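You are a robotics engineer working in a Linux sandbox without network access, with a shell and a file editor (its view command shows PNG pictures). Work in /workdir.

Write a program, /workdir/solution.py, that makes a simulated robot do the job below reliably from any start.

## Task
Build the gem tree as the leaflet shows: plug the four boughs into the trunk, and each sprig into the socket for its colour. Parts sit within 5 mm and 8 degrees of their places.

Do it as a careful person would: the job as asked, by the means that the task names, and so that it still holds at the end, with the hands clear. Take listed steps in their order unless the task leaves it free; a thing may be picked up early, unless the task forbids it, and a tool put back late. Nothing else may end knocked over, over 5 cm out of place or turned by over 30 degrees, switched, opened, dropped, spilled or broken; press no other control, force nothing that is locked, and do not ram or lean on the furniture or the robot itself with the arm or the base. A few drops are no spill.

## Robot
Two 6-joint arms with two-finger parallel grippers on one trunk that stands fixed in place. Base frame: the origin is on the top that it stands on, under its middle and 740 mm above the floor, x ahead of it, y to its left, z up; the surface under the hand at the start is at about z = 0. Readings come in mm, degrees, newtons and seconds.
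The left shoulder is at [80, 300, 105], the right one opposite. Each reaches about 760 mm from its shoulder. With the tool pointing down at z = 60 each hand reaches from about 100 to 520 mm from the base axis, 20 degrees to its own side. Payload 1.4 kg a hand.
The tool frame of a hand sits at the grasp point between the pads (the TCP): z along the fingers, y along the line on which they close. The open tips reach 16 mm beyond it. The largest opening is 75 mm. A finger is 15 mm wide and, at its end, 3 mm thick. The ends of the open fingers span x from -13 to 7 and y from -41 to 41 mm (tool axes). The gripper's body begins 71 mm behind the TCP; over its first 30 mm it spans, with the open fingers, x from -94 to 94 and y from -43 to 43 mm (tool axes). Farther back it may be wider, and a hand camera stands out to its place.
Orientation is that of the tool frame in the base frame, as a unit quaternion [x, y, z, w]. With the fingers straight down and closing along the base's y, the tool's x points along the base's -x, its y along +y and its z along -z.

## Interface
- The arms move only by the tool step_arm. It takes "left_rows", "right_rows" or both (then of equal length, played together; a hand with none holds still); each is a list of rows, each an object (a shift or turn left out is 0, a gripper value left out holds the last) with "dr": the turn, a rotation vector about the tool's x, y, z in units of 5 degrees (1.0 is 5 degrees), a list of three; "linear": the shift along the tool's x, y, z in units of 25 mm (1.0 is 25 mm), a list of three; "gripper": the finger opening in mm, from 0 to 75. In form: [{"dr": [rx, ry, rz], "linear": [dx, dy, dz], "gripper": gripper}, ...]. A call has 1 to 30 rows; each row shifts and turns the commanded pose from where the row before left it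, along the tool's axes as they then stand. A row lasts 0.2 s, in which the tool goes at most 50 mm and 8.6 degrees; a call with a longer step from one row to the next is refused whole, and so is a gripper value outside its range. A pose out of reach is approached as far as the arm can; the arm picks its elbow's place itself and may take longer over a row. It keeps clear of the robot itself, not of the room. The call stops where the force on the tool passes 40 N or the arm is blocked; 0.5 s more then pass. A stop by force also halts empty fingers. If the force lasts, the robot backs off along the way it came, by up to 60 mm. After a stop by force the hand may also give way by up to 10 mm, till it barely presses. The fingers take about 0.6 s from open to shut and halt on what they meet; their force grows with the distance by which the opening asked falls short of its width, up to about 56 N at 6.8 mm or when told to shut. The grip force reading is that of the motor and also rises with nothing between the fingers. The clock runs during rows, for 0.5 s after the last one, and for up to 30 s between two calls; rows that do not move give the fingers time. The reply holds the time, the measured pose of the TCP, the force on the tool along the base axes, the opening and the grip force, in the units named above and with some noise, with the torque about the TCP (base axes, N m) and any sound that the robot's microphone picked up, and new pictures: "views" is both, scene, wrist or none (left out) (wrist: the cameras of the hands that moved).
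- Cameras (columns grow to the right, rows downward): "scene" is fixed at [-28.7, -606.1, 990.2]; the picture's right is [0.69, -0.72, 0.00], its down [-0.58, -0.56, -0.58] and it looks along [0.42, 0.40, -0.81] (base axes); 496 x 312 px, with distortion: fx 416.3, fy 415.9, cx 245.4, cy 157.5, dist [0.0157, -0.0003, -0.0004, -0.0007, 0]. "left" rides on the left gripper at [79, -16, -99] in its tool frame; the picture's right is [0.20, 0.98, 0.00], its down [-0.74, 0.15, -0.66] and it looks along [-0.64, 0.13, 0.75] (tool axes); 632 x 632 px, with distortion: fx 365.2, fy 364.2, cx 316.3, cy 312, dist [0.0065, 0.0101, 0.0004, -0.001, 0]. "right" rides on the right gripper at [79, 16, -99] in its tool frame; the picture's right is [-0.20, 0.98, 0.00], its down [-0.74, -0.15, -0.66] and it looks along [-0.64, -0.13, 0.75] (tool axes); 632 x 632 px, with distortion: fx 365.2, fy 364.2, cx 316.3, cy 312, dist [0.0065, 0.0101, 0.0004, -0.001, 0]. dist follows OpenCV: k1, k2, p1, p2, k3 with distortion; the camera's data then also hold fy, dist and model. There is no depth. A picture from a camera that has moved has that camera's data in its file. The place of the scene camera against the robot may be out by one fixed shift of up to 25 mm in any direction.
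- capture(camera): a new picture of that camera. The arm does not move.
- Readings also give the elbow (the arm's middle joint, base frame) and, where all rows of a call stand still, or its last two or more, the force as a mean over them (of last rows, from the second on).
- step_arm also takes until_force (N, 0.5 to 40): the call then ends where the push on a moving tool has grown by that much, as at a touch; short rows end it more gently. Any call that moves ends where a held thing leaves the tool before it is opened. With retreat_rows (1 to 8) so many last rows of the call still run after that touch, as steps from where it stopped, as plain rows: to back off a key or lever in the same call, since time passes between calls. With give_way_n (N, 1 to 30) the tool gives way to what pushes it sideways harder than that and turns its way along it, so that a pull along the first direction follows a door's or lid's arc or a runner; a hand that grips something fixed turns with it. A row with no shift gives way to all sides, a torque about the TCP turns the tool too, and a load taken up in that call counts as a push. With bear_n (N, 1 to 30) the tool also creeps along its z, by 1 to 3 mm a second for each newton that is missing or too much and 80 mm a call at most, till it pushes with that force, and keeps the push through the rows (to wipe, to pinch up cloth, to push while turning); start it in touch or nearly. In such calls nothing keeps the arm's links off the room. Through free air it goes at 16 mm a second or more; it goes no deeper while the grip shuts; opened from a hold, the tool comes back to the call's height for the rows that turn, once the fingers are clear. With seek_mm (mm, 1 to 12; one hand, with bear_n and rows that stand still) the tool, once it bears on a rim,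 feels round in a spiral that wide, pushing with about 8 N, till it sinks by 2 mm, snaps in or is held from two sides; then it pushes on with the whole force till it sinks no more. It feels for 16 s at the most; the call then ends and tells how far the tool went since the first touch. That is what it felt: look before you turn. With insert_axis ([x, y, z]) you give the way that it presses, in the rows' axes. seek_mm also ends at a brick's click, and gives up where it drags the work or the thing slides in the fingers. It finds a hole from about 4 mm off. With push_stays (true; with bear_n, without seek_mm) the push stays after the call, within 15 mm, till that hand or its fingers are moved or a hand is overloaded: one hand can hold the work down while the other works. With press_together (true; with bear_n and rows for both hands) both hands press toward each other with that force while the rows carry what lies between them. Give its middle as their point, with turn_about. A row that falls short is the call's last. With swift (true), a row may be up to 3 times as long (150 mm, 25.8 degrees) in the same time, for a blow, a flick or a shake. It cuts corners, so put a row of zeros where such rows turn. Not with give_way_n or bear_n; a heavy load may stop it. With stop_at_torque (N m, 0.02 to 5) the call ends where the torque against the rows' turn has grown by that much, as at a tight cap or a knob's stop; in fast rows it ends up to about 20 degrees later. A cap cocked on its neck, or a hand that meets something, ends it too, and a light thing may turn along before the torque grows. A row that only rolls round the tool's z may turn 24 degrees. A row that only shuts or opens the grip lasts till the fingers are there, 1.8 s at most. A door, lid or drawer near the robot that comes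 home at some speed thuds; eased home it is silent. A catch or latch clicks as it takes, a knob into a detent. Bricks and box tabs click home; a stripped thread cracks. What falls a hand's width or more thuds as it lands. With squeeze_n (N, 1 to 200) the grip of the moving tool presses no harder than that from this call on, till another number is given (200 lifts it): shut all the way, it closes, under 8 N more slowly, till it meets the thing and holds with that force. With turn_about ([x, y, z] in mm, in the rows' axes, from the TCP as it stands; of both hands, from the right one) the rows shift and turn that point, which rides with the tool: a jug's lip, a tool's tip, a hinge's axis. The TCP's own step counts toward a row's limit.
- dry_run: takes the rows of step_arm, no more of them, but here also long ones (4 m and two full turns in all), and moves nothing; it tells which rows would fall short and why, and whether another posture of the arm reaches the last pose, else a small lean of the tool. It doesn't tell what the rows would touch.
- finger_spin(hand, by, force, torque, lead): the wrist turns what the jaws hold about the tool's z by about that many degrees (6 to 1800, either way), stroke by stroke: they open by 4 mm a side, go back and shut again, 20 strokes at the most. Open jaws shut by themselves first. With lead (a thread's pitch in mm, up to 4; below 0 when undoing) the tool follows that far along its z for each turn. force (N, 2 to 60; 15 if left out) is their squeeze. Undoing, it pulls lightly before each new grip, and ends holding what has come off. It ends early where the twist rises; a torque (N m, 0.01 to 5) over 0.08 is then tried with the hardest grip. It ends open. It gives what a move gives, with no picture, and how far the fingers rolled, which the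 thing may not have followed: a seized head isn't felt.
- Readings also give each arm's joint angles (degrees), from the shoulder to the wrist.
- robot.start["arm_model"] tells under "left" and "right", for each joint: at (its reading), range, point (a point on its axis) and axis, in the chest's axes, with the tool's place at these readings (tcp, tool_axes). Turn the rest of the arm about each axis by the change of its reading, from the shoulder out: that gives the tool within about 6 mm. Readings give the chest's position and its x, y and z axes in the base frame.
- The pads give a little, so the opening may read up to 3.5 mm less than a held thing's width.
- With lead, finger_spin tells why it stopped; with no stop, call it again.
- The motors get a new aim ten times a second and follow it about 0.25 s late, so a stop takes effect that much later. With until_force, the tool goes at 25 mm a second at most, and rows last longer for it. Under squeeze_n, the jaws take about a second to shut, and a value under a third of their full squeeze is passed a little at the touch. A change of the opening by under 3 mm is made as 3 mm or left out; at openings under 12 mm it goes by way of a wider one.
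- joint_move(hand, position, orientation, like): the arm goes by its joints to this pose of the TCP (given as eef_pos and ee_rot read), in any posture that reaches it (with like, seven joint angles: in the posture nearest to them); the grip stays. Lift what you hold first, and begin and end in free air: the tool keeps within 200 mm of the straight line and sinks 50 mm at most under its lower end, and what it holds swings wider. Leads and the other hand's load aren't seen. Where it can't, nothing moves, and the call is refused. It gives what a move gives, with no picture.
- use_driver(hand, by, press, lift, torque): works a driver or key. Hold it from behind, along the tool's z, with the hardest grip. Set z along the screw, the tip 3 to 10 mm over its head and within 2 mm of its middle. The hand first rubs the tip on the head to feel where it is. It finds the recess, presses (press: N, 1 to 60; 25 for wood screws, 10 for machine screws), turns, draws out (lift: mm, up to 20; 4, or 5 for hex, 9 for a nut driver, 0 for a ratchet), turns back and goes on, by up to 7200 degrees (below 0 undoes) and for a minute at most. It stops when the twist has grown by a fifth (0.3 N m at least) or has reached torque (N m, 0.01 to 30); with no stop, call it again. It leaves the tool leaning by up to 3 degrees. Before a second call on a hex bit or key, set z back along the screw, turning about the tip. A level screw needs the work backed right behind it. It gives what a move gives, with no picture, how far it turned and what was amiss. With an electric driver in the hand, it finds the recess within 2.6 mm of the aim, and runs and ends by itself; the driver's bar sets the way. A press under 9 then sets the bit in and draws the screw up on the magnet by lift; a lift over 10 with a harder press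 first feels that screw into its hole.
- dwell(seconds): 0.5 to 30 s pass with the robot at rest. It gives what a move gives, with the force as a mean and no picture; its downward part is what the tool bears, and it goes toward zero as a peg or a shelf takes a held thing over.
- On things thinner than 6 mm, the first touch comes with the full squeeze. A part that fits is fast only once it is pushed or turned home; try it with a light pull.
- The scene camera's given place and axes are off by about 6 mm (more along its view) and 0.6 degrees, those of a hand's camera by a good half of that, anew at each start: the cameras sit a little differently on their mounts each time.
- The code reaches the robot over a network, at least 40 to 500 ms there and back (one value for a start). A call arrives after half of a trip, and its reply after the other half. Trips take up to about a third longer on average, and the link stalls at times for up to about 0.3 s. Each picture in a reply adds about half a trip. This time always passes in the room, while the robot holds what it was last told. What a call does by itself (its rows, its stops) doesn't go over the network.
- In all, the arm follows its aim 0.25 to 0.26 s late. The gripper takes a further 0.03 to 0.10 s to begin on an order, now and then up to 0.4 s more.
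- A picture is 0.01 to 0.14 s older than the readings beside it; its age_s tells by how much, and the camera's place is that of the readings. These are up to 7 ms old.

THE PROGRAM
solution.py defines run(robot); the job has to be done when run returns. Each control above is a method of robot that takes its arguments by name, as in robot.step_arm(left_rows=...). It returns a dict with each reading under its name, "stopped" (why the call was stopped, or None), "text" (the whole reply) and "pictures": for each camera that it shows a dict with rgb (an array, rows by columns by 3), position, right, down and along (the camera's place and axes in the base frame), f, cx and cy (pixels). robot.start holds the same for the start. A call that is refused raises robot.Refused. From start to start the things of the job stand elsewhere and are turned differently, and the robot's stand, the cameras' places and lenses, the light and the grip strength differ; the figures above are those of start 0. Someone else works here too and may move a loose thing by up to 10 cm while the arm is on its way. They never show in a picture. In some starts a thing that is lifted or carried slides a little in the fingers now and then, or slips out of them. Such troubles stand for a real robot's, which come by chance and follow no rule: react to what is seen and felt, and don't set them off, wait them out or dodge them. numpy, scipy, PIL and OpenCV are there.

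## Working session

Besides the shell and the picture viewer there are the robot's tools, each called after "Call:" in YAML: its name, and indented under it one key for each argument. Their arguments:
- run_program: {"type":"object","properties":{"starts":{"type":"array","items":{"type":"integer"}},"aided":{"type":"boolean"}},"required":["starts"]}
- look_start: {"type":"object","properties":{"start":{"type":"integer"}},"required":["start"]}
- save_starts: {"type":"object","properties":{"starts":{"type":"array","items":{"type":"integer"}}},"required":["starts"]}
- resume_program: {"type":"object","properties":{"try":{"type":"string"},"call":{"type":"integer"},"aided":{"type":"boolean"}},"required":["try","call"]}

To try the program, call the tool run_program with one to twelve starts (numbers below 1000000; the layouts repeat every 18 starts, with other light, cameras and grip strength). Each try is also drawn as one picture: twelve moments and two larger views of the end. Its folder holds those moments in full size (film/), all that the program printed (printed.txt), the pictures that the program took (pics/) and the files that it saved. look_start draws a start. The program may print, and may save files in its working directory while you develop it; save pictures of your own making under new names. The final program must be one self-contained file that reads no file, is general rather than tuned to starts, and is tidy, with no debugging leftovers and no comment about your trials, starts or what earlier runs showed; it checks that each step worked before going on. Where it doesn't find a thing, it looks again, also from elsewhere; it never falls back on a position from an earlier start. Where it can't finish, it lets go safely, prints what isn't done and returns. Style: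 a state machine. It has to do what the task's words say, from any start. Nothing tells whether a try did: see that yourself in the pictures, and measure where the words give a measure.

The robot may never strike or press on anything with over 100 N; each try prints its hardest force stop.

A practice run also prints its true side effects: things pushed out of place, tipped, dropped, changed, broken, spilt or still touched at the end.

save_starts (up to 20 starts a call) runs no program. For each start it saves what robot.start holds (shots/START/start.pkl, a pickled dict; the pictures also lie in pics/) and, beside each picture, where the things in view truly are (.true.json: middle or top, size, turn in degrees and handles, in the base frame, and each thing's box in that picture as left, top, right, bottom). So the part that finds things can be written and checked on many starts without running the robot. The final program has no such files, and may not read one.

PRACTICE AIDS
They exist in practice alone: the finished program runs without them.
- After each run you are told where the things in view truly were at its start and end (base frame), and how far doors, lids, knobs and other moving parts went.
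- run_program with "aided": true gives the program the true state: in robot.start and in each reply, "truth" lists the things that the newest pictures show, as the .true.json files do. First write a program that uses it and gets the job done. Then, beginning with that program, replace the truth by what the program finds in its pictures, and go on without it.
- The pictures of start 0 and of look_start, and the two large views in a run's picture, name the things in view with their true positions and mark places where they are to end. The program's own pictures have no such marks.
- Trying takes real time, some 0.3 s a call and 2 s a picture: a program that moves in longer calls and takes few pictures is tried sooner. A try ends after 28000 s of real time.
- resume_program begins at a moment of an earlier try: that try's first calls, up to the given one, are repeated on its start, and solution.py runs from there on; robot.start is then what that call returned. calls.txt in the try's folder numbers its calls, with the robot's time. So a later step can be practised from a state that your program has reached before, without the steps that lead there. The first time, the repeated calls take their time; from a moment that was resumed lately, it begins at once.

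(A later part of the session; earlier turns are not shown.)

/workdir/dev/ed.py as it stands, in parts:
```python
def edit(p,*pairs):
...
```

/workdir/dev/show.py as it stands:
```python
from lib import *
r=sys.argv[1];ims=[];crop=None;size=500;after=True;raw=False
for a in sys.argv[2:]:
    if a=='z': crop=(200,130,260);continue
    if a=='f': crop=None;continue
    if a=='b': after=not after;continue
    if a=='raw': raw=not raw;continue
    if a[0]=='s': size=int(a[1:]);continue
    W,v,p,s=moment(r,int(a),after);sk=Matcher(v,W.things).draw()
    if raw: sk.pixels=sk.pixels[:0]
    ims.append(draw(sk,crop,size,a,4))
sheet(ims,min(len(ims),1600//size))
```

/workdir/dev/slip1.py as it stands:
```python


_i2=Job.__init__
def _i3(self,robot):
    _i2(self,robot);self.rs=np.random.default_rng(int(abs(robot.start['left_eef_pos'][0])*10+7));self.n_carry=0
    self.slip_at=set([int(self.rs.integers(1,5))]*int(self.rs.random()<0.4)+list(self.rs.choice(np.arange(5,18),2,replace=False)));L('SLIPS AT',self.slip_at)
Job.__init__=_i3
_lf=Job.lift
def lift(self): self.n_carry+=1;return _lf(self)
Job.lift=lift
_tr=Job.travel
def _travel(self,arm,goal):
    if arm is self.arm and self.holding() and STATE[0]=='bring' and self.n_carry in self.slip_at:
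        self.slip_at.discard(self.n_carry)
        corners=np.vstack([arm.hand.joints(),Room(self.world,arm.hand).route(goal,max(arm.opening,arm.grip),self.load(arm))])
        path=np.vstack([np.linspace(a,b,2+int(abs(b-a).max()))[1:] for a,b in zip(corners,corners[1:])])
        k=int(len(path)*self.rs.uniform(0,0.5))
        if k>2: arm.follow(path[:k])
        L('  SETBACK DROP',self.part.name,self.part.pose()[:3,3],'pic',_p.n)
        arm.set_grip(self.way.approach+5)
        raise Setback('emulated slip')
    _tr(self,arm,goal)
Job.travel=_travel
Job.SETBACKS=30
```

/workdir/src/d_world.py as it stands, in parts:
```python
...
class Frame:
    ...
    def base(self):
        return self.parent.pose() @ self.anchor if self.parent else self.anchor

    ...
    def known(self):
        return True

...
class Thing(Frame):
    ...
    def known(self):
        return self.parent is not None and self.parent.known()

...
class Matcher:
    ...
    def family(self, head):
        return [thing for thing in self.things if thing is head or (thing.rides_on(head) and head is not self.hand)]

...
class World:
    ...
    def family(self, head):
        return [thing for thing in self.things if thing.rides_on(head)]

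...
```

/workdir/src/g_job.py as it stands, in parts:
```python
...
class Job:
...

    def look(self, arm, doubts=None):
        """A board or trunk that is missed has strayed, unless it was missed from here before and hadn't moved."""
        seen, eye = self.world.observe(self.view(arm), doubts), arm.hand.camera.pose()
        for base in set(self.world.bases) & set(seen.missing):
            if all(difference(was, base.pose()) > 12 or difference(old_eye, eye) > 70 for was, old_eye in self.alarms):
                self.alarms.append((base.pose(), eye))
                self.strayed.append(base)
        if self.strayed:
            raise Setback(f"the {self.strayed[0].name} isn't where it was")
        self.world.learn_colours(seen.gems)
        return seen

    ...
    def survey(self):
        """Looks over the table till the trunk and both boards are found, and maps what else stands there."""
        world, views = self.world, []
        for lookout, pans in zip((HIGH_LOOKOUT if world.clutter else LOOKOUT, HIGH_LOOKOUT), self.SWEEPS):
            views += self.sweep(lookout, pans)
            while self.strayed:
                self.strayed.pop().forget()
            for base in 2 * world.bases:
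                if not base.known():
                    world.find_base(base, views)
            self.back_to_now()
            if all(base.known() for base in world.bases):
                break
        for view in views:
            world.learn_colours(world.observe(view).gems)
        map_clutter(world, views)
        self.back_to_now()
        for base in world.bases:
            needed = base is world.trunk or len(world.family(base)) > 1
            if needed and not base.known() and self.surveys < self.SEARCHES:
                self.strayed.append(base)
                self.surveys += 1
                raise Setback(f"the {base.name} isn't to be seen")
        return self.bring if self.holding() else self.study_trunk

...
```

```bash
cd /workdir; python3 dev/sum.py 025 2>&1 | cut -c1-220 | tail -30; grep -n -B3 "SETBACK" runs/025_start211/log.txt | cut -c1-200
```

```text
556 r green  24° open40.6 h98r:0.71 h99l:0.30 a a e102r[0.1 -0. -9. ] e103l[0. -0.1 -8.9] p104r[0.3 -0. -16.1] p105l[0.2 -0.1 -16.1] REL[-0.2 0.1 -15.9]
630 r green  30° open40.6 h111r:0.72 h112l:0.29 a a e115r[-0.1 -0.4 -7.9] e116l[-0. -0.1 -8.1] p117r[-0.1 0.5 -16. ] p118l[-0. 0.3 -16. ] REL[-0. -0.2 -16. ]
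702 r purple  30° open40.3 h124r:0.67 h125l:0.24 a a e128r[0.1 0.1 -6.7] e129l[0.3 0. -6.5] p130r[-0.1 0.2 -15.9] p131l[-0.1 -0. -15.9] REL[0. 0.2 -16. ]
780 l purple  36° open40.6 h137l:0.70 h138r:0.24 a a e141l[-0.2 -0.2 -8.3] e142r[-0.2 -0.1 -8.5] p143l[-0.1 -0.2 -15.5] p144r[-0.1 -0.1 -15.7] REL[-0.1 -0. -15.8]
858 l orange  42° open40.3 h150l:0.68 h151r:0.24 a a a a e156l[0.1 0.1 -7.3] e157r[0. -0.1 -7.3] p158l[0.3 0.2 -15.6] p159r[0.2 0.2 -15.9] REL[-0.3 -0.2 -15.9]
947 r orange  36° open40.3 h165r:0.69 h166l:0.27 a a e169r[-0.7 0. -7.1] e170l[-0.5 -0. -7.2] p171r[-0.1 0.2 -15.9] p172l[0.1 0.2 -15.9] REL[0.1 0.1 -15.9]
1027 r orange  36° open40.6 h178r:0.70 h179l:0.25 a a e182r[-0.1 -0.4 -8.3] e183l[-0.2 -0.4 -8.4] p184r[0.3 -0. -15.6] p185l[0. -0. -15.8] REL[0.3 0.1 -15.8]
1101 r orange  30° open40.6 h191r:0.76 h192l:0.29 a a e195r[0.3 0.2 -7.5] e196l[0.4 0.3 -7.6] p197r[-0.2 -0.1 -15.5] p198l[-0.1 -0.1 -15.8] REL[-0. -0. -16.]
1172 r red  36° open41.1 h204r:0.66 h205l:0.26 a a e208r[-0.1 0. -9.5] e209l[0. -0. -9.6] p210r[0.1 0.2 -15.8] p211l[0.2 0.1 -16. ] REL[0.1 -0.1 -15.9]
1253 l red  48° open40.3 h217l:0.74 [218 MISSING orange sprig] a e219l[0.6 0.1 -1.8] stir [ 0.6 0.1 -1. ] -> [ 2.5 -1.6 -4.8] p220l[1.6 0.1 -15.9] REL[-0. -0.1 -15.9]
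1318 r yellow  30° open40.6 h226r:0.70 h227l:0.25 a a e230r[-0.1 -0.2 -9.1] e231l[-0. -0.1 -9.3] p232r[-0.2 0.1 -16.1] p233l[-0.2 0.2 -16.2] REL[0. 0.1 -15.9] <inspect> <finish>
025_start215
 <survey> <study_trunk>
79 r long [ 52.8 -30.6  38.7] 18° open9.5 h16r:0.18 h17l:0.19 a a e20r[-0.1 0.9 -6.9] e21l[-0.1 0.6 -7.1] p22r[-0.5 0.6 -19.8] p23l[-0.1 0.5 -19.9] REL[-0.5 0.3 -19.9]
156 r long [ 53.8 -33.6  38.7] 18° open9.7 h29r:0.25 h30l:0.24 a a e33r[-0. -0.6 -8.4] e34l[-0.1 -0.5 -8.5] p35r[-0.3 -0.3 -19.4] p36l[-0.2 -0. -19.7] REL[-0.4 0. -19.5]
220 r short [36.1 32.1 39.1] 48° open9.5 h42r:0.34 h43l:0.30 a a e46r[0.3 -0.3 -9.1] e47l[0.3 -0.3 -9.1] p48r[0.4 -0.3 -19.9] p49l[0.4 -0.2 -19.8] REL[-0.2 0.2 -19.6]
294 r short [39.6 31.7 39.9] 24° open9.5 h55r:0.27 h56l:0.19 a a e59r[0.2 0.5 -6.5] e60l[0.1 0.4 -6.6] p61r[0.1 0.3 -19.7] p62l[-0.1 0.3 -19.6] REL[-0.3 0.4 -20. ]
359 r green  30° open40.6 h68r:0.67 h69l:0.29 a a e72r[-0.1 -0.4 -6.5] e73l[0.1 -0.2 -6.7] p74r[-0.2 0.3 -15.5] p75l[-0.1 0.3 -15.5] REL[-0.1 0.1 -15.9]
430 r green  30° open40.5 h81r:0.77 h82l:0.25 a a e85r[0. 0.4 -8.1] e86l[0. 0.2 -8.1] p87r[0.2 0.2 -16. ] p88l[0.1 -0.1 -15.8] REL[0.1 -0.1 -15.8]
497 r green  24° open40.5 h94r:0.68 h95l:0.30 a a e98r[0. -0.2 -8.3] e99l[0. -0.2 -8.4] p100r[0.3 0.2 -15.7] p101l[0.1 -0.1 -15.7] REL[0.1 -0.1 -16.1]
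567 r green  24° open40.5 h107r:0.67 h108l:0.26 a a e111r[0.2 0.3 -6.7] e112l[0. 0.3 -6.7] p113r[0.2 -0.1 -15.5] p114l[0. 0. -15.3] REL[-0.1 -0.2 -15.5]
631 r purple  22° open42.5 h120r:0.63 h121l:0.46 a a e124r[-0.2 0. -7.7] e125l[-0. 0.1 -7.9] p126r[0.2 0. -15.4] p127l[0. -0. -15.3] REL[-0. -0. -16.1]
706 l purple  30° open40.5 [131 MOVED purple sprig 4] h133l:0.70 h134r:0.23 a a a a e139l[0.3 0. -13.2] e140r[0.2 0.1 -13.2] p141l[-0.3 -0.2 -15.8] p142r[-0.1 -0.1 -15.7] REL[-0.1 -0.1 -15.8]
771 r orange  42° open41.1 [146 MISSING purple sprig] h148r:0.70 h149l:0.27 a a a a e154r[-0.5 -0.2 -7.1] e155l[-0.4 -0.3 -7.1] p156r[-0.3 0.1 -15.6] p157l[-0. 0.1 -15.7] REL[0.1 -0.2 -15.8]
839 r orange  36° open40.5 h163r:0.71 h164l:0.30 a a e167r[-0.1 0.1 -7.8] e168l[-0.1 0.1 -7.7] p169r[-0. 0.3 -16. ] p170l[0. 0.1 -16.2] REL[0.2 0.1 -15.8]
910 r orange  24° open41.1 h176r:0.64 h177l:0.23 a a e180r[-0. 0.3 -7.9] e181l[0. 0.3 -7.9] p182r[-0.2 -0.1 -15.5] p183l[-0.1 -0.1 -15.5] REL[-0.1 0.2 -15.9]
982 r orange  30° open40.5 h189r:0.69 h190l:0.27 a a e193r[0.2 -0.1 -6.7] e194l[0.1 -0.1 -6.9] p195r[-0.2 0. -15.4] p196l[-0.1 0. -15.4] REL[-0. -0.1 -15.8]
1047 r red  38° open41.5 h202r:0.68 h203l:0.24 a a e206r[0.3 -0.2 -8. ] e207l[0.2 -0.2 -8.1] p208r[-0.2 0.3 -15.9] p209l[0. 0.2 -15.9] REL[-0.1 -0.3 -15.9]
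1116 r red  30° open41.1 h215r:0.67 h216l:0.26 a a e219r[-0.3 0.1 -9.6] e220l[-0.1 0.1 -9.9] p221r[-0.1 -0.1 -14.7] p222l[-0. -0.1 -15.2] REL[0.1 -0.1 -15.3]
1190 r yellow  30° open40.5 h228r:0.68 h229l:0.23 a a e232r[-0.3 -0. -7.4] e233l[-0.2 0. -7.4] p234r[-0. -0.2 -16.1] p235l[0. -0.2 -16. ] REL[-0.1 -0. -16. ] <inspect> <finish>
138-hover t=370 real=394 right open 9.5
139-   pic 59r all 0.87/913 part 0.85/242 holder 0.89/179 tip [ 0.2  1.  21.1] rot [ 0.1 -0.3 -0.2] slid [ 1.   0.2  0.9  0.1  0.1 -0. ] doubt 0.26
140-   pic 60l all 0.89/765 MISSING board of boughs part 0.93/114 holder 0.89/159 tip [ 0.4  0.6 20.5] rot [ 0.2 -0.4 -0.1] slid [ 1.1  0.2  0.8  0.2  0.1 -0. ] doubt 0.21
141:  SETBACK the board of boughs isn't where it was
--
360-choose t=890 real=935 right open 47.2
361-reach t=890 real=939 left open 47.2 purple sprig grip [ 0.  0. 32.] tilt 36 
362-   pic 148l all 0.83/173 MISSING board of boughs part 0.96/26 off [-31.6  -0.5 -44.2  -0.    0.3  -0.1]
363:  SETBACK the board of boughs isn't where it was
--
593-hover t=1428 real=1494 right open 41.0
594-   pic 234r all 0.94/281 part 0.97/54 holder 0.96/174 tip [-2.6 -1.7 18.8] rot [-1.   0.4 -0. ] slid [ 0.5  0.2  0.2 -0.  -0.7  0.6] doubt 0.65
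595-   pic 235l all 0.83/460 MISSING board of boughs part 0.95/33 holder 0.90/141 tip [-2.  -1.7 18.4] rot [-0.8  0.  -0. ] slid [ 0.6  0.2 -0.2 -0.1 -0.4  0.6] doubt 0.22
596:  SETBACK the board of boughs isn't where it was
```

View /workdir/runs/025_start211/film.png

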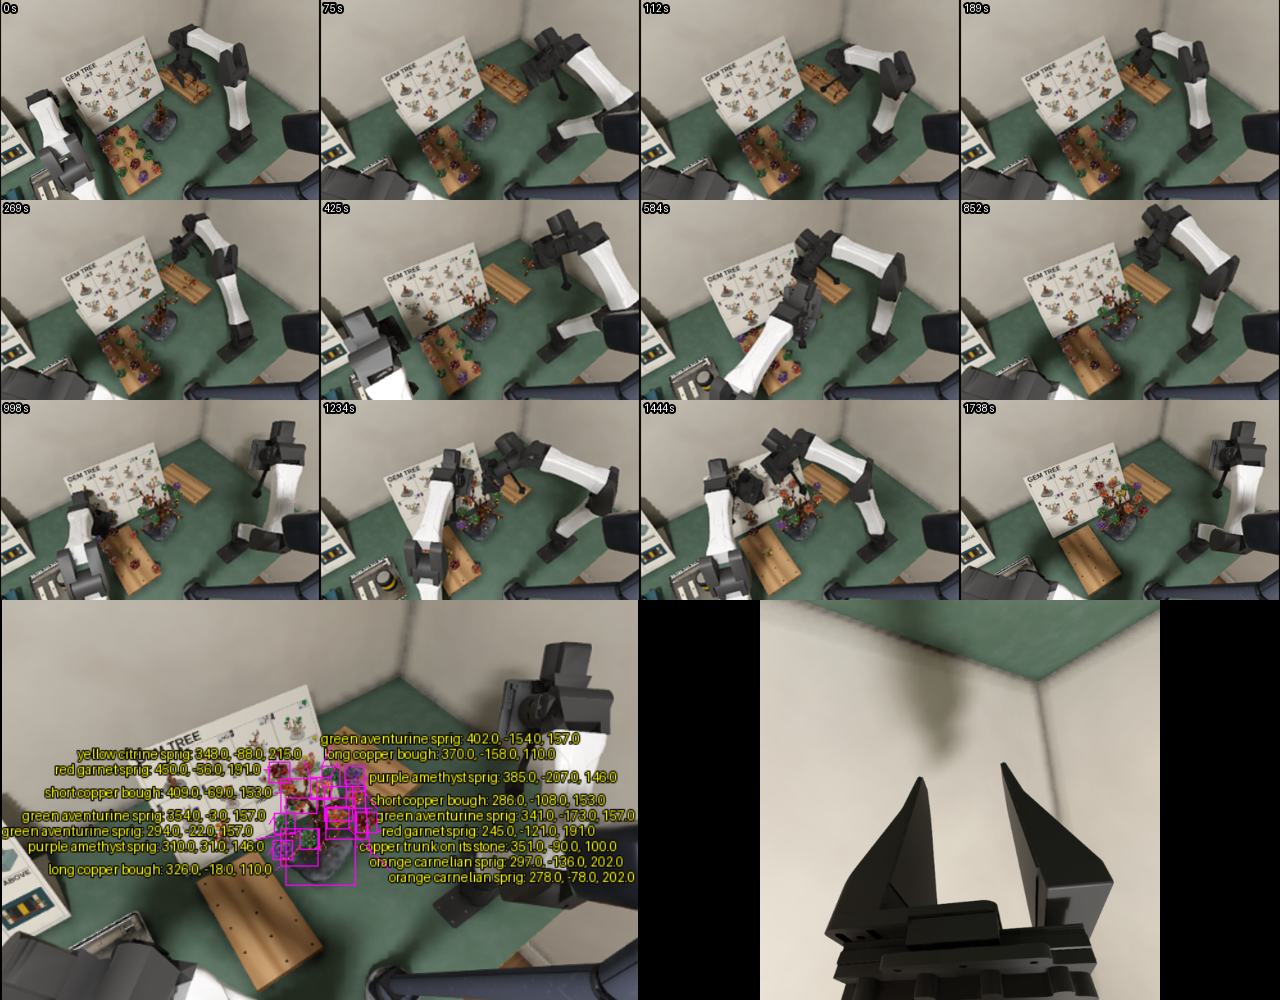

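```bash
cd /workdir/dev; python3 show.py 025:211 s530 60 148 235
```

```text
(no output)
```

View /workdir/v/a.png

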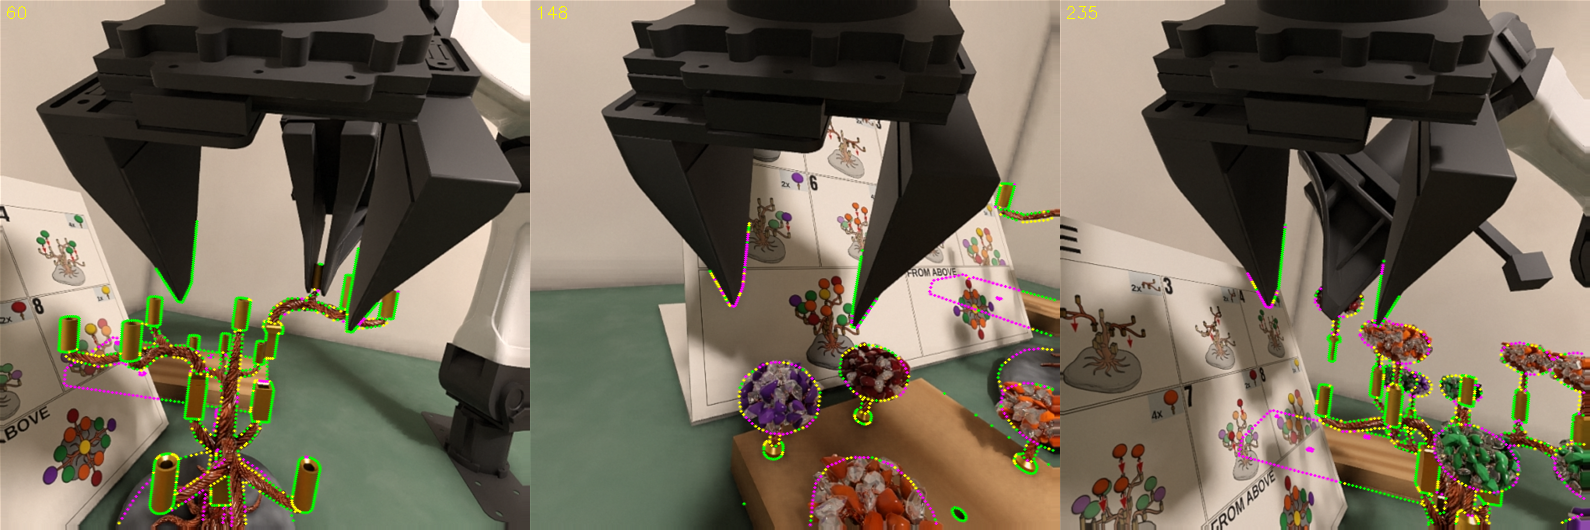

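```bash
cd /workdir; cat src/c_see.py
```

```text
# ---------------------------------------------------------------- pictures

class Eye:
    """Tells materials by their tints: log red over green, log green over blue and log brightness.
    The camera's colour cast is read from the table, which in turn is known by the gripper's grey."""

    TABLE_TINT = np.array([-0.22, 0.10])
    COLOURS = [(BRASS, (58, 98), (0.74, 9)), (BRASS, (68, 98), (0.36, 9)), (COPPER, (10, 45), (0.34, 9)),
               (WOOD, (46, 66), (0.22, 0.68)), (GREEN, (120, 162), (0.45, 9)), (PURPLE, (-85, -35), (0.38, 9)),
               (ORANGE, (20, 60), (0.72, 9)), (RED, (-20, 13), (0.5, 9)), (YELLOW, (70, 95), (0.6, 9))]

    def __init__(self):
        self.casts = []

    def tints(self, rgb):
        red, green, blue = cv2.split(np.log(cv2.GaussianBlur(rgb.astype(np.float32), (0, 0), 0.7) + 4))
        tints = np.dstack([red - green, green - blue, np.maximum(red, green) - np.float32(np.log(100))])
        cast = np.median(self.casts, 0) if self.casts else np.median(tints[540:620, 220:420, :2], (0, 1))
        spots = cv2.blur(tints[:460], (5, 5))[::4, ::4, :2].reshape(-1, 2) - self.TABLE_TINT
        table = spots[norm(spots - cast, axis=1) < 0.12]
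        if len(table) > 1000:
            self.casts.append(np.median(table, 0))
            cast = np.median(self.casts, 0)
        return tints - np.append(cast, 0).astype(np.float32)

    def material_maps(self, rgb):
        """For each material, how well each pixel suits it, from 0 to 255."""
        u, v, light = cv2.split(self.tints(rgb))
        hue, depth = np.degrees(np.arctan2(v, u)), np.hypot(u, v)

        def within(values, low, high, edge):
            return np.clip(np.minimum(values - low, high - values) / edge + 0.5, 0, 1)

        maps = np.zeros((OTHER,) + u.shape, np.float32)
        for material, hues, depths in self.COLOURS:
            maps[material] = np.maximum(maps[material], within(hue, *hues, 7) * within(depth, *depths, 0.13))
        maps[DARK] = within(depth, -1, 0.15, 0.08) * within(light, -9, 0.25, 0.4)
        maps[TABLE] = within(np.hypot(u - self.TABLE_TINT[0], v - self.TABLE_TINT[1]), -1, 0.11, 0.08)
        for gem in GEMS:
            maps[gem] = np.minimum(cv2.GaussianBlur(maps[gem], (0, 0), 3) * 3, 1)
        maps[HOLE] = within(cv2.blur(light, (25, 25)) - light, 0.22, 9, 0.25)
        maps[ANY_GEM] = maps[list(GEMS)].max(0)
        return (255 * maps).astype(np.uint8)


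class View:
    """A hand camera's picture without distortion, with a map of each material's likelihood.
    Its blinds are the pieces of the robot that may have stood in the way."""

    def __init__(self, picture, hand, blinds):
        self.focal = np.array([picture["f"], picture["fy"]])
        self.centre = np.array([picture["cx"], picture["cy"]])
        lens = np.array([[self.focal[0], 0, self.centre[0]], [0, self.focal[1], self.centre[1]], [0, 0, 1]])
        self.size = np.array(picture["rgb"].shape[1::-1])
        distortion = np.array(picture["dist"], float)
        warp = cv2.initUndistortRectifyMap(lens, distortion, None, lens, tuple(self.size), cv2.CV_32FC1)
        self.rgb = cv2.remap(np.ascontiguousarray(picture["rgb"], np.uint8), *warp, cv2.INTER_CUBIC,
                             borderMode=cv2.BORDER_REPLICATE)
        self.maps = hand.eye.material_maps(self.rgb)
        self.blurred = {0: self.maps}
        self.hand, self.reading, self.blinds = hand, hand.reading, blinds

    def project(self, points):
        """Pixels of points given in the camera's axes."""
        return points[..., :2] / np.maximum(points[..., 2:], 1) * self.focal + self.centre

    def inside(self, pixels, margin=0):
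        return ((pixels >= margin) & (pixels <= self.size - 1 - margin)).all(-1)

    def at(self, image, pixels):
        cells = np.clip(np.rint(pixels), 0, self.size - 1).astype(int)
        return image[cells[..., 1], cells[..., 0]]

    def material(self, materials, pixels, blur=0):
        """How likely the materials are at the pixels, which are a table of places."""
        if blur not in self.blurred:
            self.blurred[blur] = np.array([cv2.convertScaleAbs(cv2.GaussianBlur(layer, (0, 0), blur), alpha=1.5)
                                           for layer in self.maps])
        pixels = np.clip(pixels, 0, self.size - 1).astype(np.float32)
        rows = pixels[..., 1] + (materials * self.size[1]).astype(np.float32)
        stacked = self.blurred[blur].reshape(-1, self.size[0])
        return cv2.remap(stacked, pixels[..., 0], rows, cv2.INTER_LINEAR) / np.float32(255)


class Sketch:
    """Things drawn as a camera should see them, and points along their visible outlines."""

    def __init__(self, view, camera, things):
        self.view = view
        self.ids = np.zeros(view.size[::-1], np.uint16)
        drawn, to_camera = [], inv(camera)
        for index, (pose, shape) in enumerate(things + [(np.eye(4), view.blinds)]):
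            pose = to_camera @ pose
            for part in shape:
                points = carry(pose, part.points)
                near = np.flatnonzero(points[:, Z] > 12)
                pixels = view.project(points[near]).astype(np.float32)
                if len(near) < 4 or (pixels.max(0) < 0).any() or (pixels.min(0) > view.size).any():
                    continue
                hull = cv2.convexHull(pixels, returnPoints=False)[:, 0]
                depth = norm(points.mean(0)) + 2000 * part.ground
                drawn.append((depth, index, part, points[near[hull]], pixels[hull]))
        drawn.sort(key=lambda item: -item[0])
        for k, item in enumerate(drawn):
            cv2.fillConvexPoly(self.ids, np.rint(item[-1] * 8).astype(np.int32), k + 1, shift=3)
        self.owners = np.array([-1] + [item[1] for item in drawn])
        self.materials = np.array([OTHER] + [item[2].material for item in drawn])
        self.grounds = np.array([0] + [item[2].ground for item in drawn]) > 0
        self.sigmas = np.array([0] + [item[2].sigma or 0 for item in drawn])
        self.trace([item[3:] for item in drawn])

    def trace(self, outlines):
        """Sets points along the outlines and keeps those that lie against another material."""
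        view = self.view
        ids = np.repeat(np.arange(len(outlines)) + 1, [len(item[0]) for item in outlines])
        points, pixels = (np.concatenate(column) for column in zip(*outlines))
        following = np.where(np.roll(ids, -1) == ids, np.arange(len(ids)) + 1, np.searchsorted(ids, ids))
        sides = pixels[following] - pixels
        lengths = norm(sides, axis=1) + 1e-6
        spacing = np.maximum(np.bincount(ids, lengths) / 150, np.where(self.sigmas > 0.3, 5, 2.5))
        counts = lengths / spacing[ids] * (self.sigmas[ids] > 0)
        ends = np.cumsum(counts)
        marks = np.arange(0.5, ends[-1])
        side = np.searchsorted(ends, marks)
        share = 1 - (ends[side] - marks) / counts[side]
        places = points[side] + share[:, None] * (points[following[side]] - points[side])
        spots, own = view.project(places), ids[side]
        normals = sides[side, ::-1] * [1, -1] / lengths[side, None]
        inner, outer = view.at(self.ids, spots - 1.5 * normals), view.at(self.ids, spots + 2.5 * normals)
        keep = view.inside(spots, 5) & (inner == own) & (outer < own) & (self.materials[outer] != self.materials[own])
        self.piece, self.points, self.pixels, self.normals = own[keep], places[keep], spots[keep], normals[keep]
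        self.material, self.owner = self.materials[self.piece], self.owners[self.piece]
        self.scale = view.focal[0] / self.points[:, Z]
        crispness = np.interp(self.sigmas[self.piece], [0.5, 0.7, 1.5], [1, 0.5, 0])
        self.weights = crispness * np.minimum(self.scale / 1.2, 1) ** 2

    def find_edges(self, reach):
        """For each outline point, how far out the picture's edge lies (px) and whether there is one."""
        if not len(self.pixels):
            return np.zeros(0), np.zeros(0, bool)
        view = self.view
        steps = np.arange(-reach - 3, reach + 4)
        lines = (self.pixels[:, None] + steps[:, None] * self.normals[:, None]).astype(np.float32)
        likely = view.material(self.material[:, None], lines)
        band = (likely[:, :-2] + likely[:, 1:-1] + likely[:, 2:]) / 3
        drop = band[:, :-4] - band[:, 4:]
        colours = cv2.remap(view.rgb, lines[..., 0], lines[..., 1], cv2.INTER_LINEAR).astype(np.float32)
        slope = norm(colours[:, 4:-2] - colours[:, 2:-4], axis=2)
        rough = (self.material == COPPER) | (self.material >= GREEN)
        slope = np.where(rough[:, None], np.maximum(drop, 0), slope) + 1e-6
        merit = np.maximum(drop, 0) * np.sqrt(slope) * np.exp(-0.5 * (steps[3:-3] / reach) ** 2)
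        rows, best = np.arange(len(merit)), merit.argmax(1)
        found = (drop[rows, best] > 0.3) & (best > 0) & (best < 2 * reach)
        window = np.clip(best[:, None] + np.arange(-2, 3), 0, 2 * reach)
        weights = np.take_along_axis(slope, window, 1)
        weights = np.maximum(weights - 0.4 * weights.max(1, keepdims=True), 0)
        return (weights * window).sum(1) / weights.sum(1) - reach, found

    def pixel_moves(self, camera):
        """How each outline point moves in the picture for a twist of its thing against the camera."""
        rays = np.zeros((len(self.points), 2, 3))
        rays[:, 0, 0] = rays[:, 1, 1] = 1
        rays[:, :, 2] = -self.points[:, :2] / self.points[:, 2:]
        along = self.scale[:, None, None] * rays @ camera[:3, :3].T
        return np.concatenate([along, np.radians(np.cross(carry(camera, self.points)[:, None], along))], 2)
```

```bash
cd /workdir; cat > /tmp/e.py <<'E'
import sys;sys.path.insert(0,'dev')
from ed import edit
edit('src/g_job.py',
('''    def look(self, arm, doubts=None):
''','''    def needed_bases(self):
        """The trunk, and the boards that hold a part or are about to."""
        world = self.world
        return [base for base in world.bases
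                if base is world.trunk or len(world.family(base)) > 1 or (self.seat and base is self.seat.holder)]

    def look(self, arm, doubts=None):
'''),
("for base in set(self.world.bases) & set(seen.missing):","for base in set(self.needed_bases()) & set(seen.missing):"),
('''        for base in world.bases:
            needed = base is world.trunk or len(world.family(base)) > 1
            if needed and not base.known() and self.surveys < self.SEARCHES:
''','''        for base in self.needed_bases():
            if not base.known() and self.surveys < self.SEARCHES:
'''),
)
E
python3 /tmp/e.py; ./build.sh dev/log.py dev/slip1.py; cd dev; OMP_NUM_THREADS=1 timeout 300 python3 simplan.py 3 | cut -c1-200
```

```text
2227 solution.py
3  r6(4) r7S(7) r8(6) r6(4) r3(3) l3(4) r4(4) r4(4) l2(5) l7(4) r6(4) l4(3) r4(3) l2(3) l2(4) r12(4) l4(4) l3(3) 44
```

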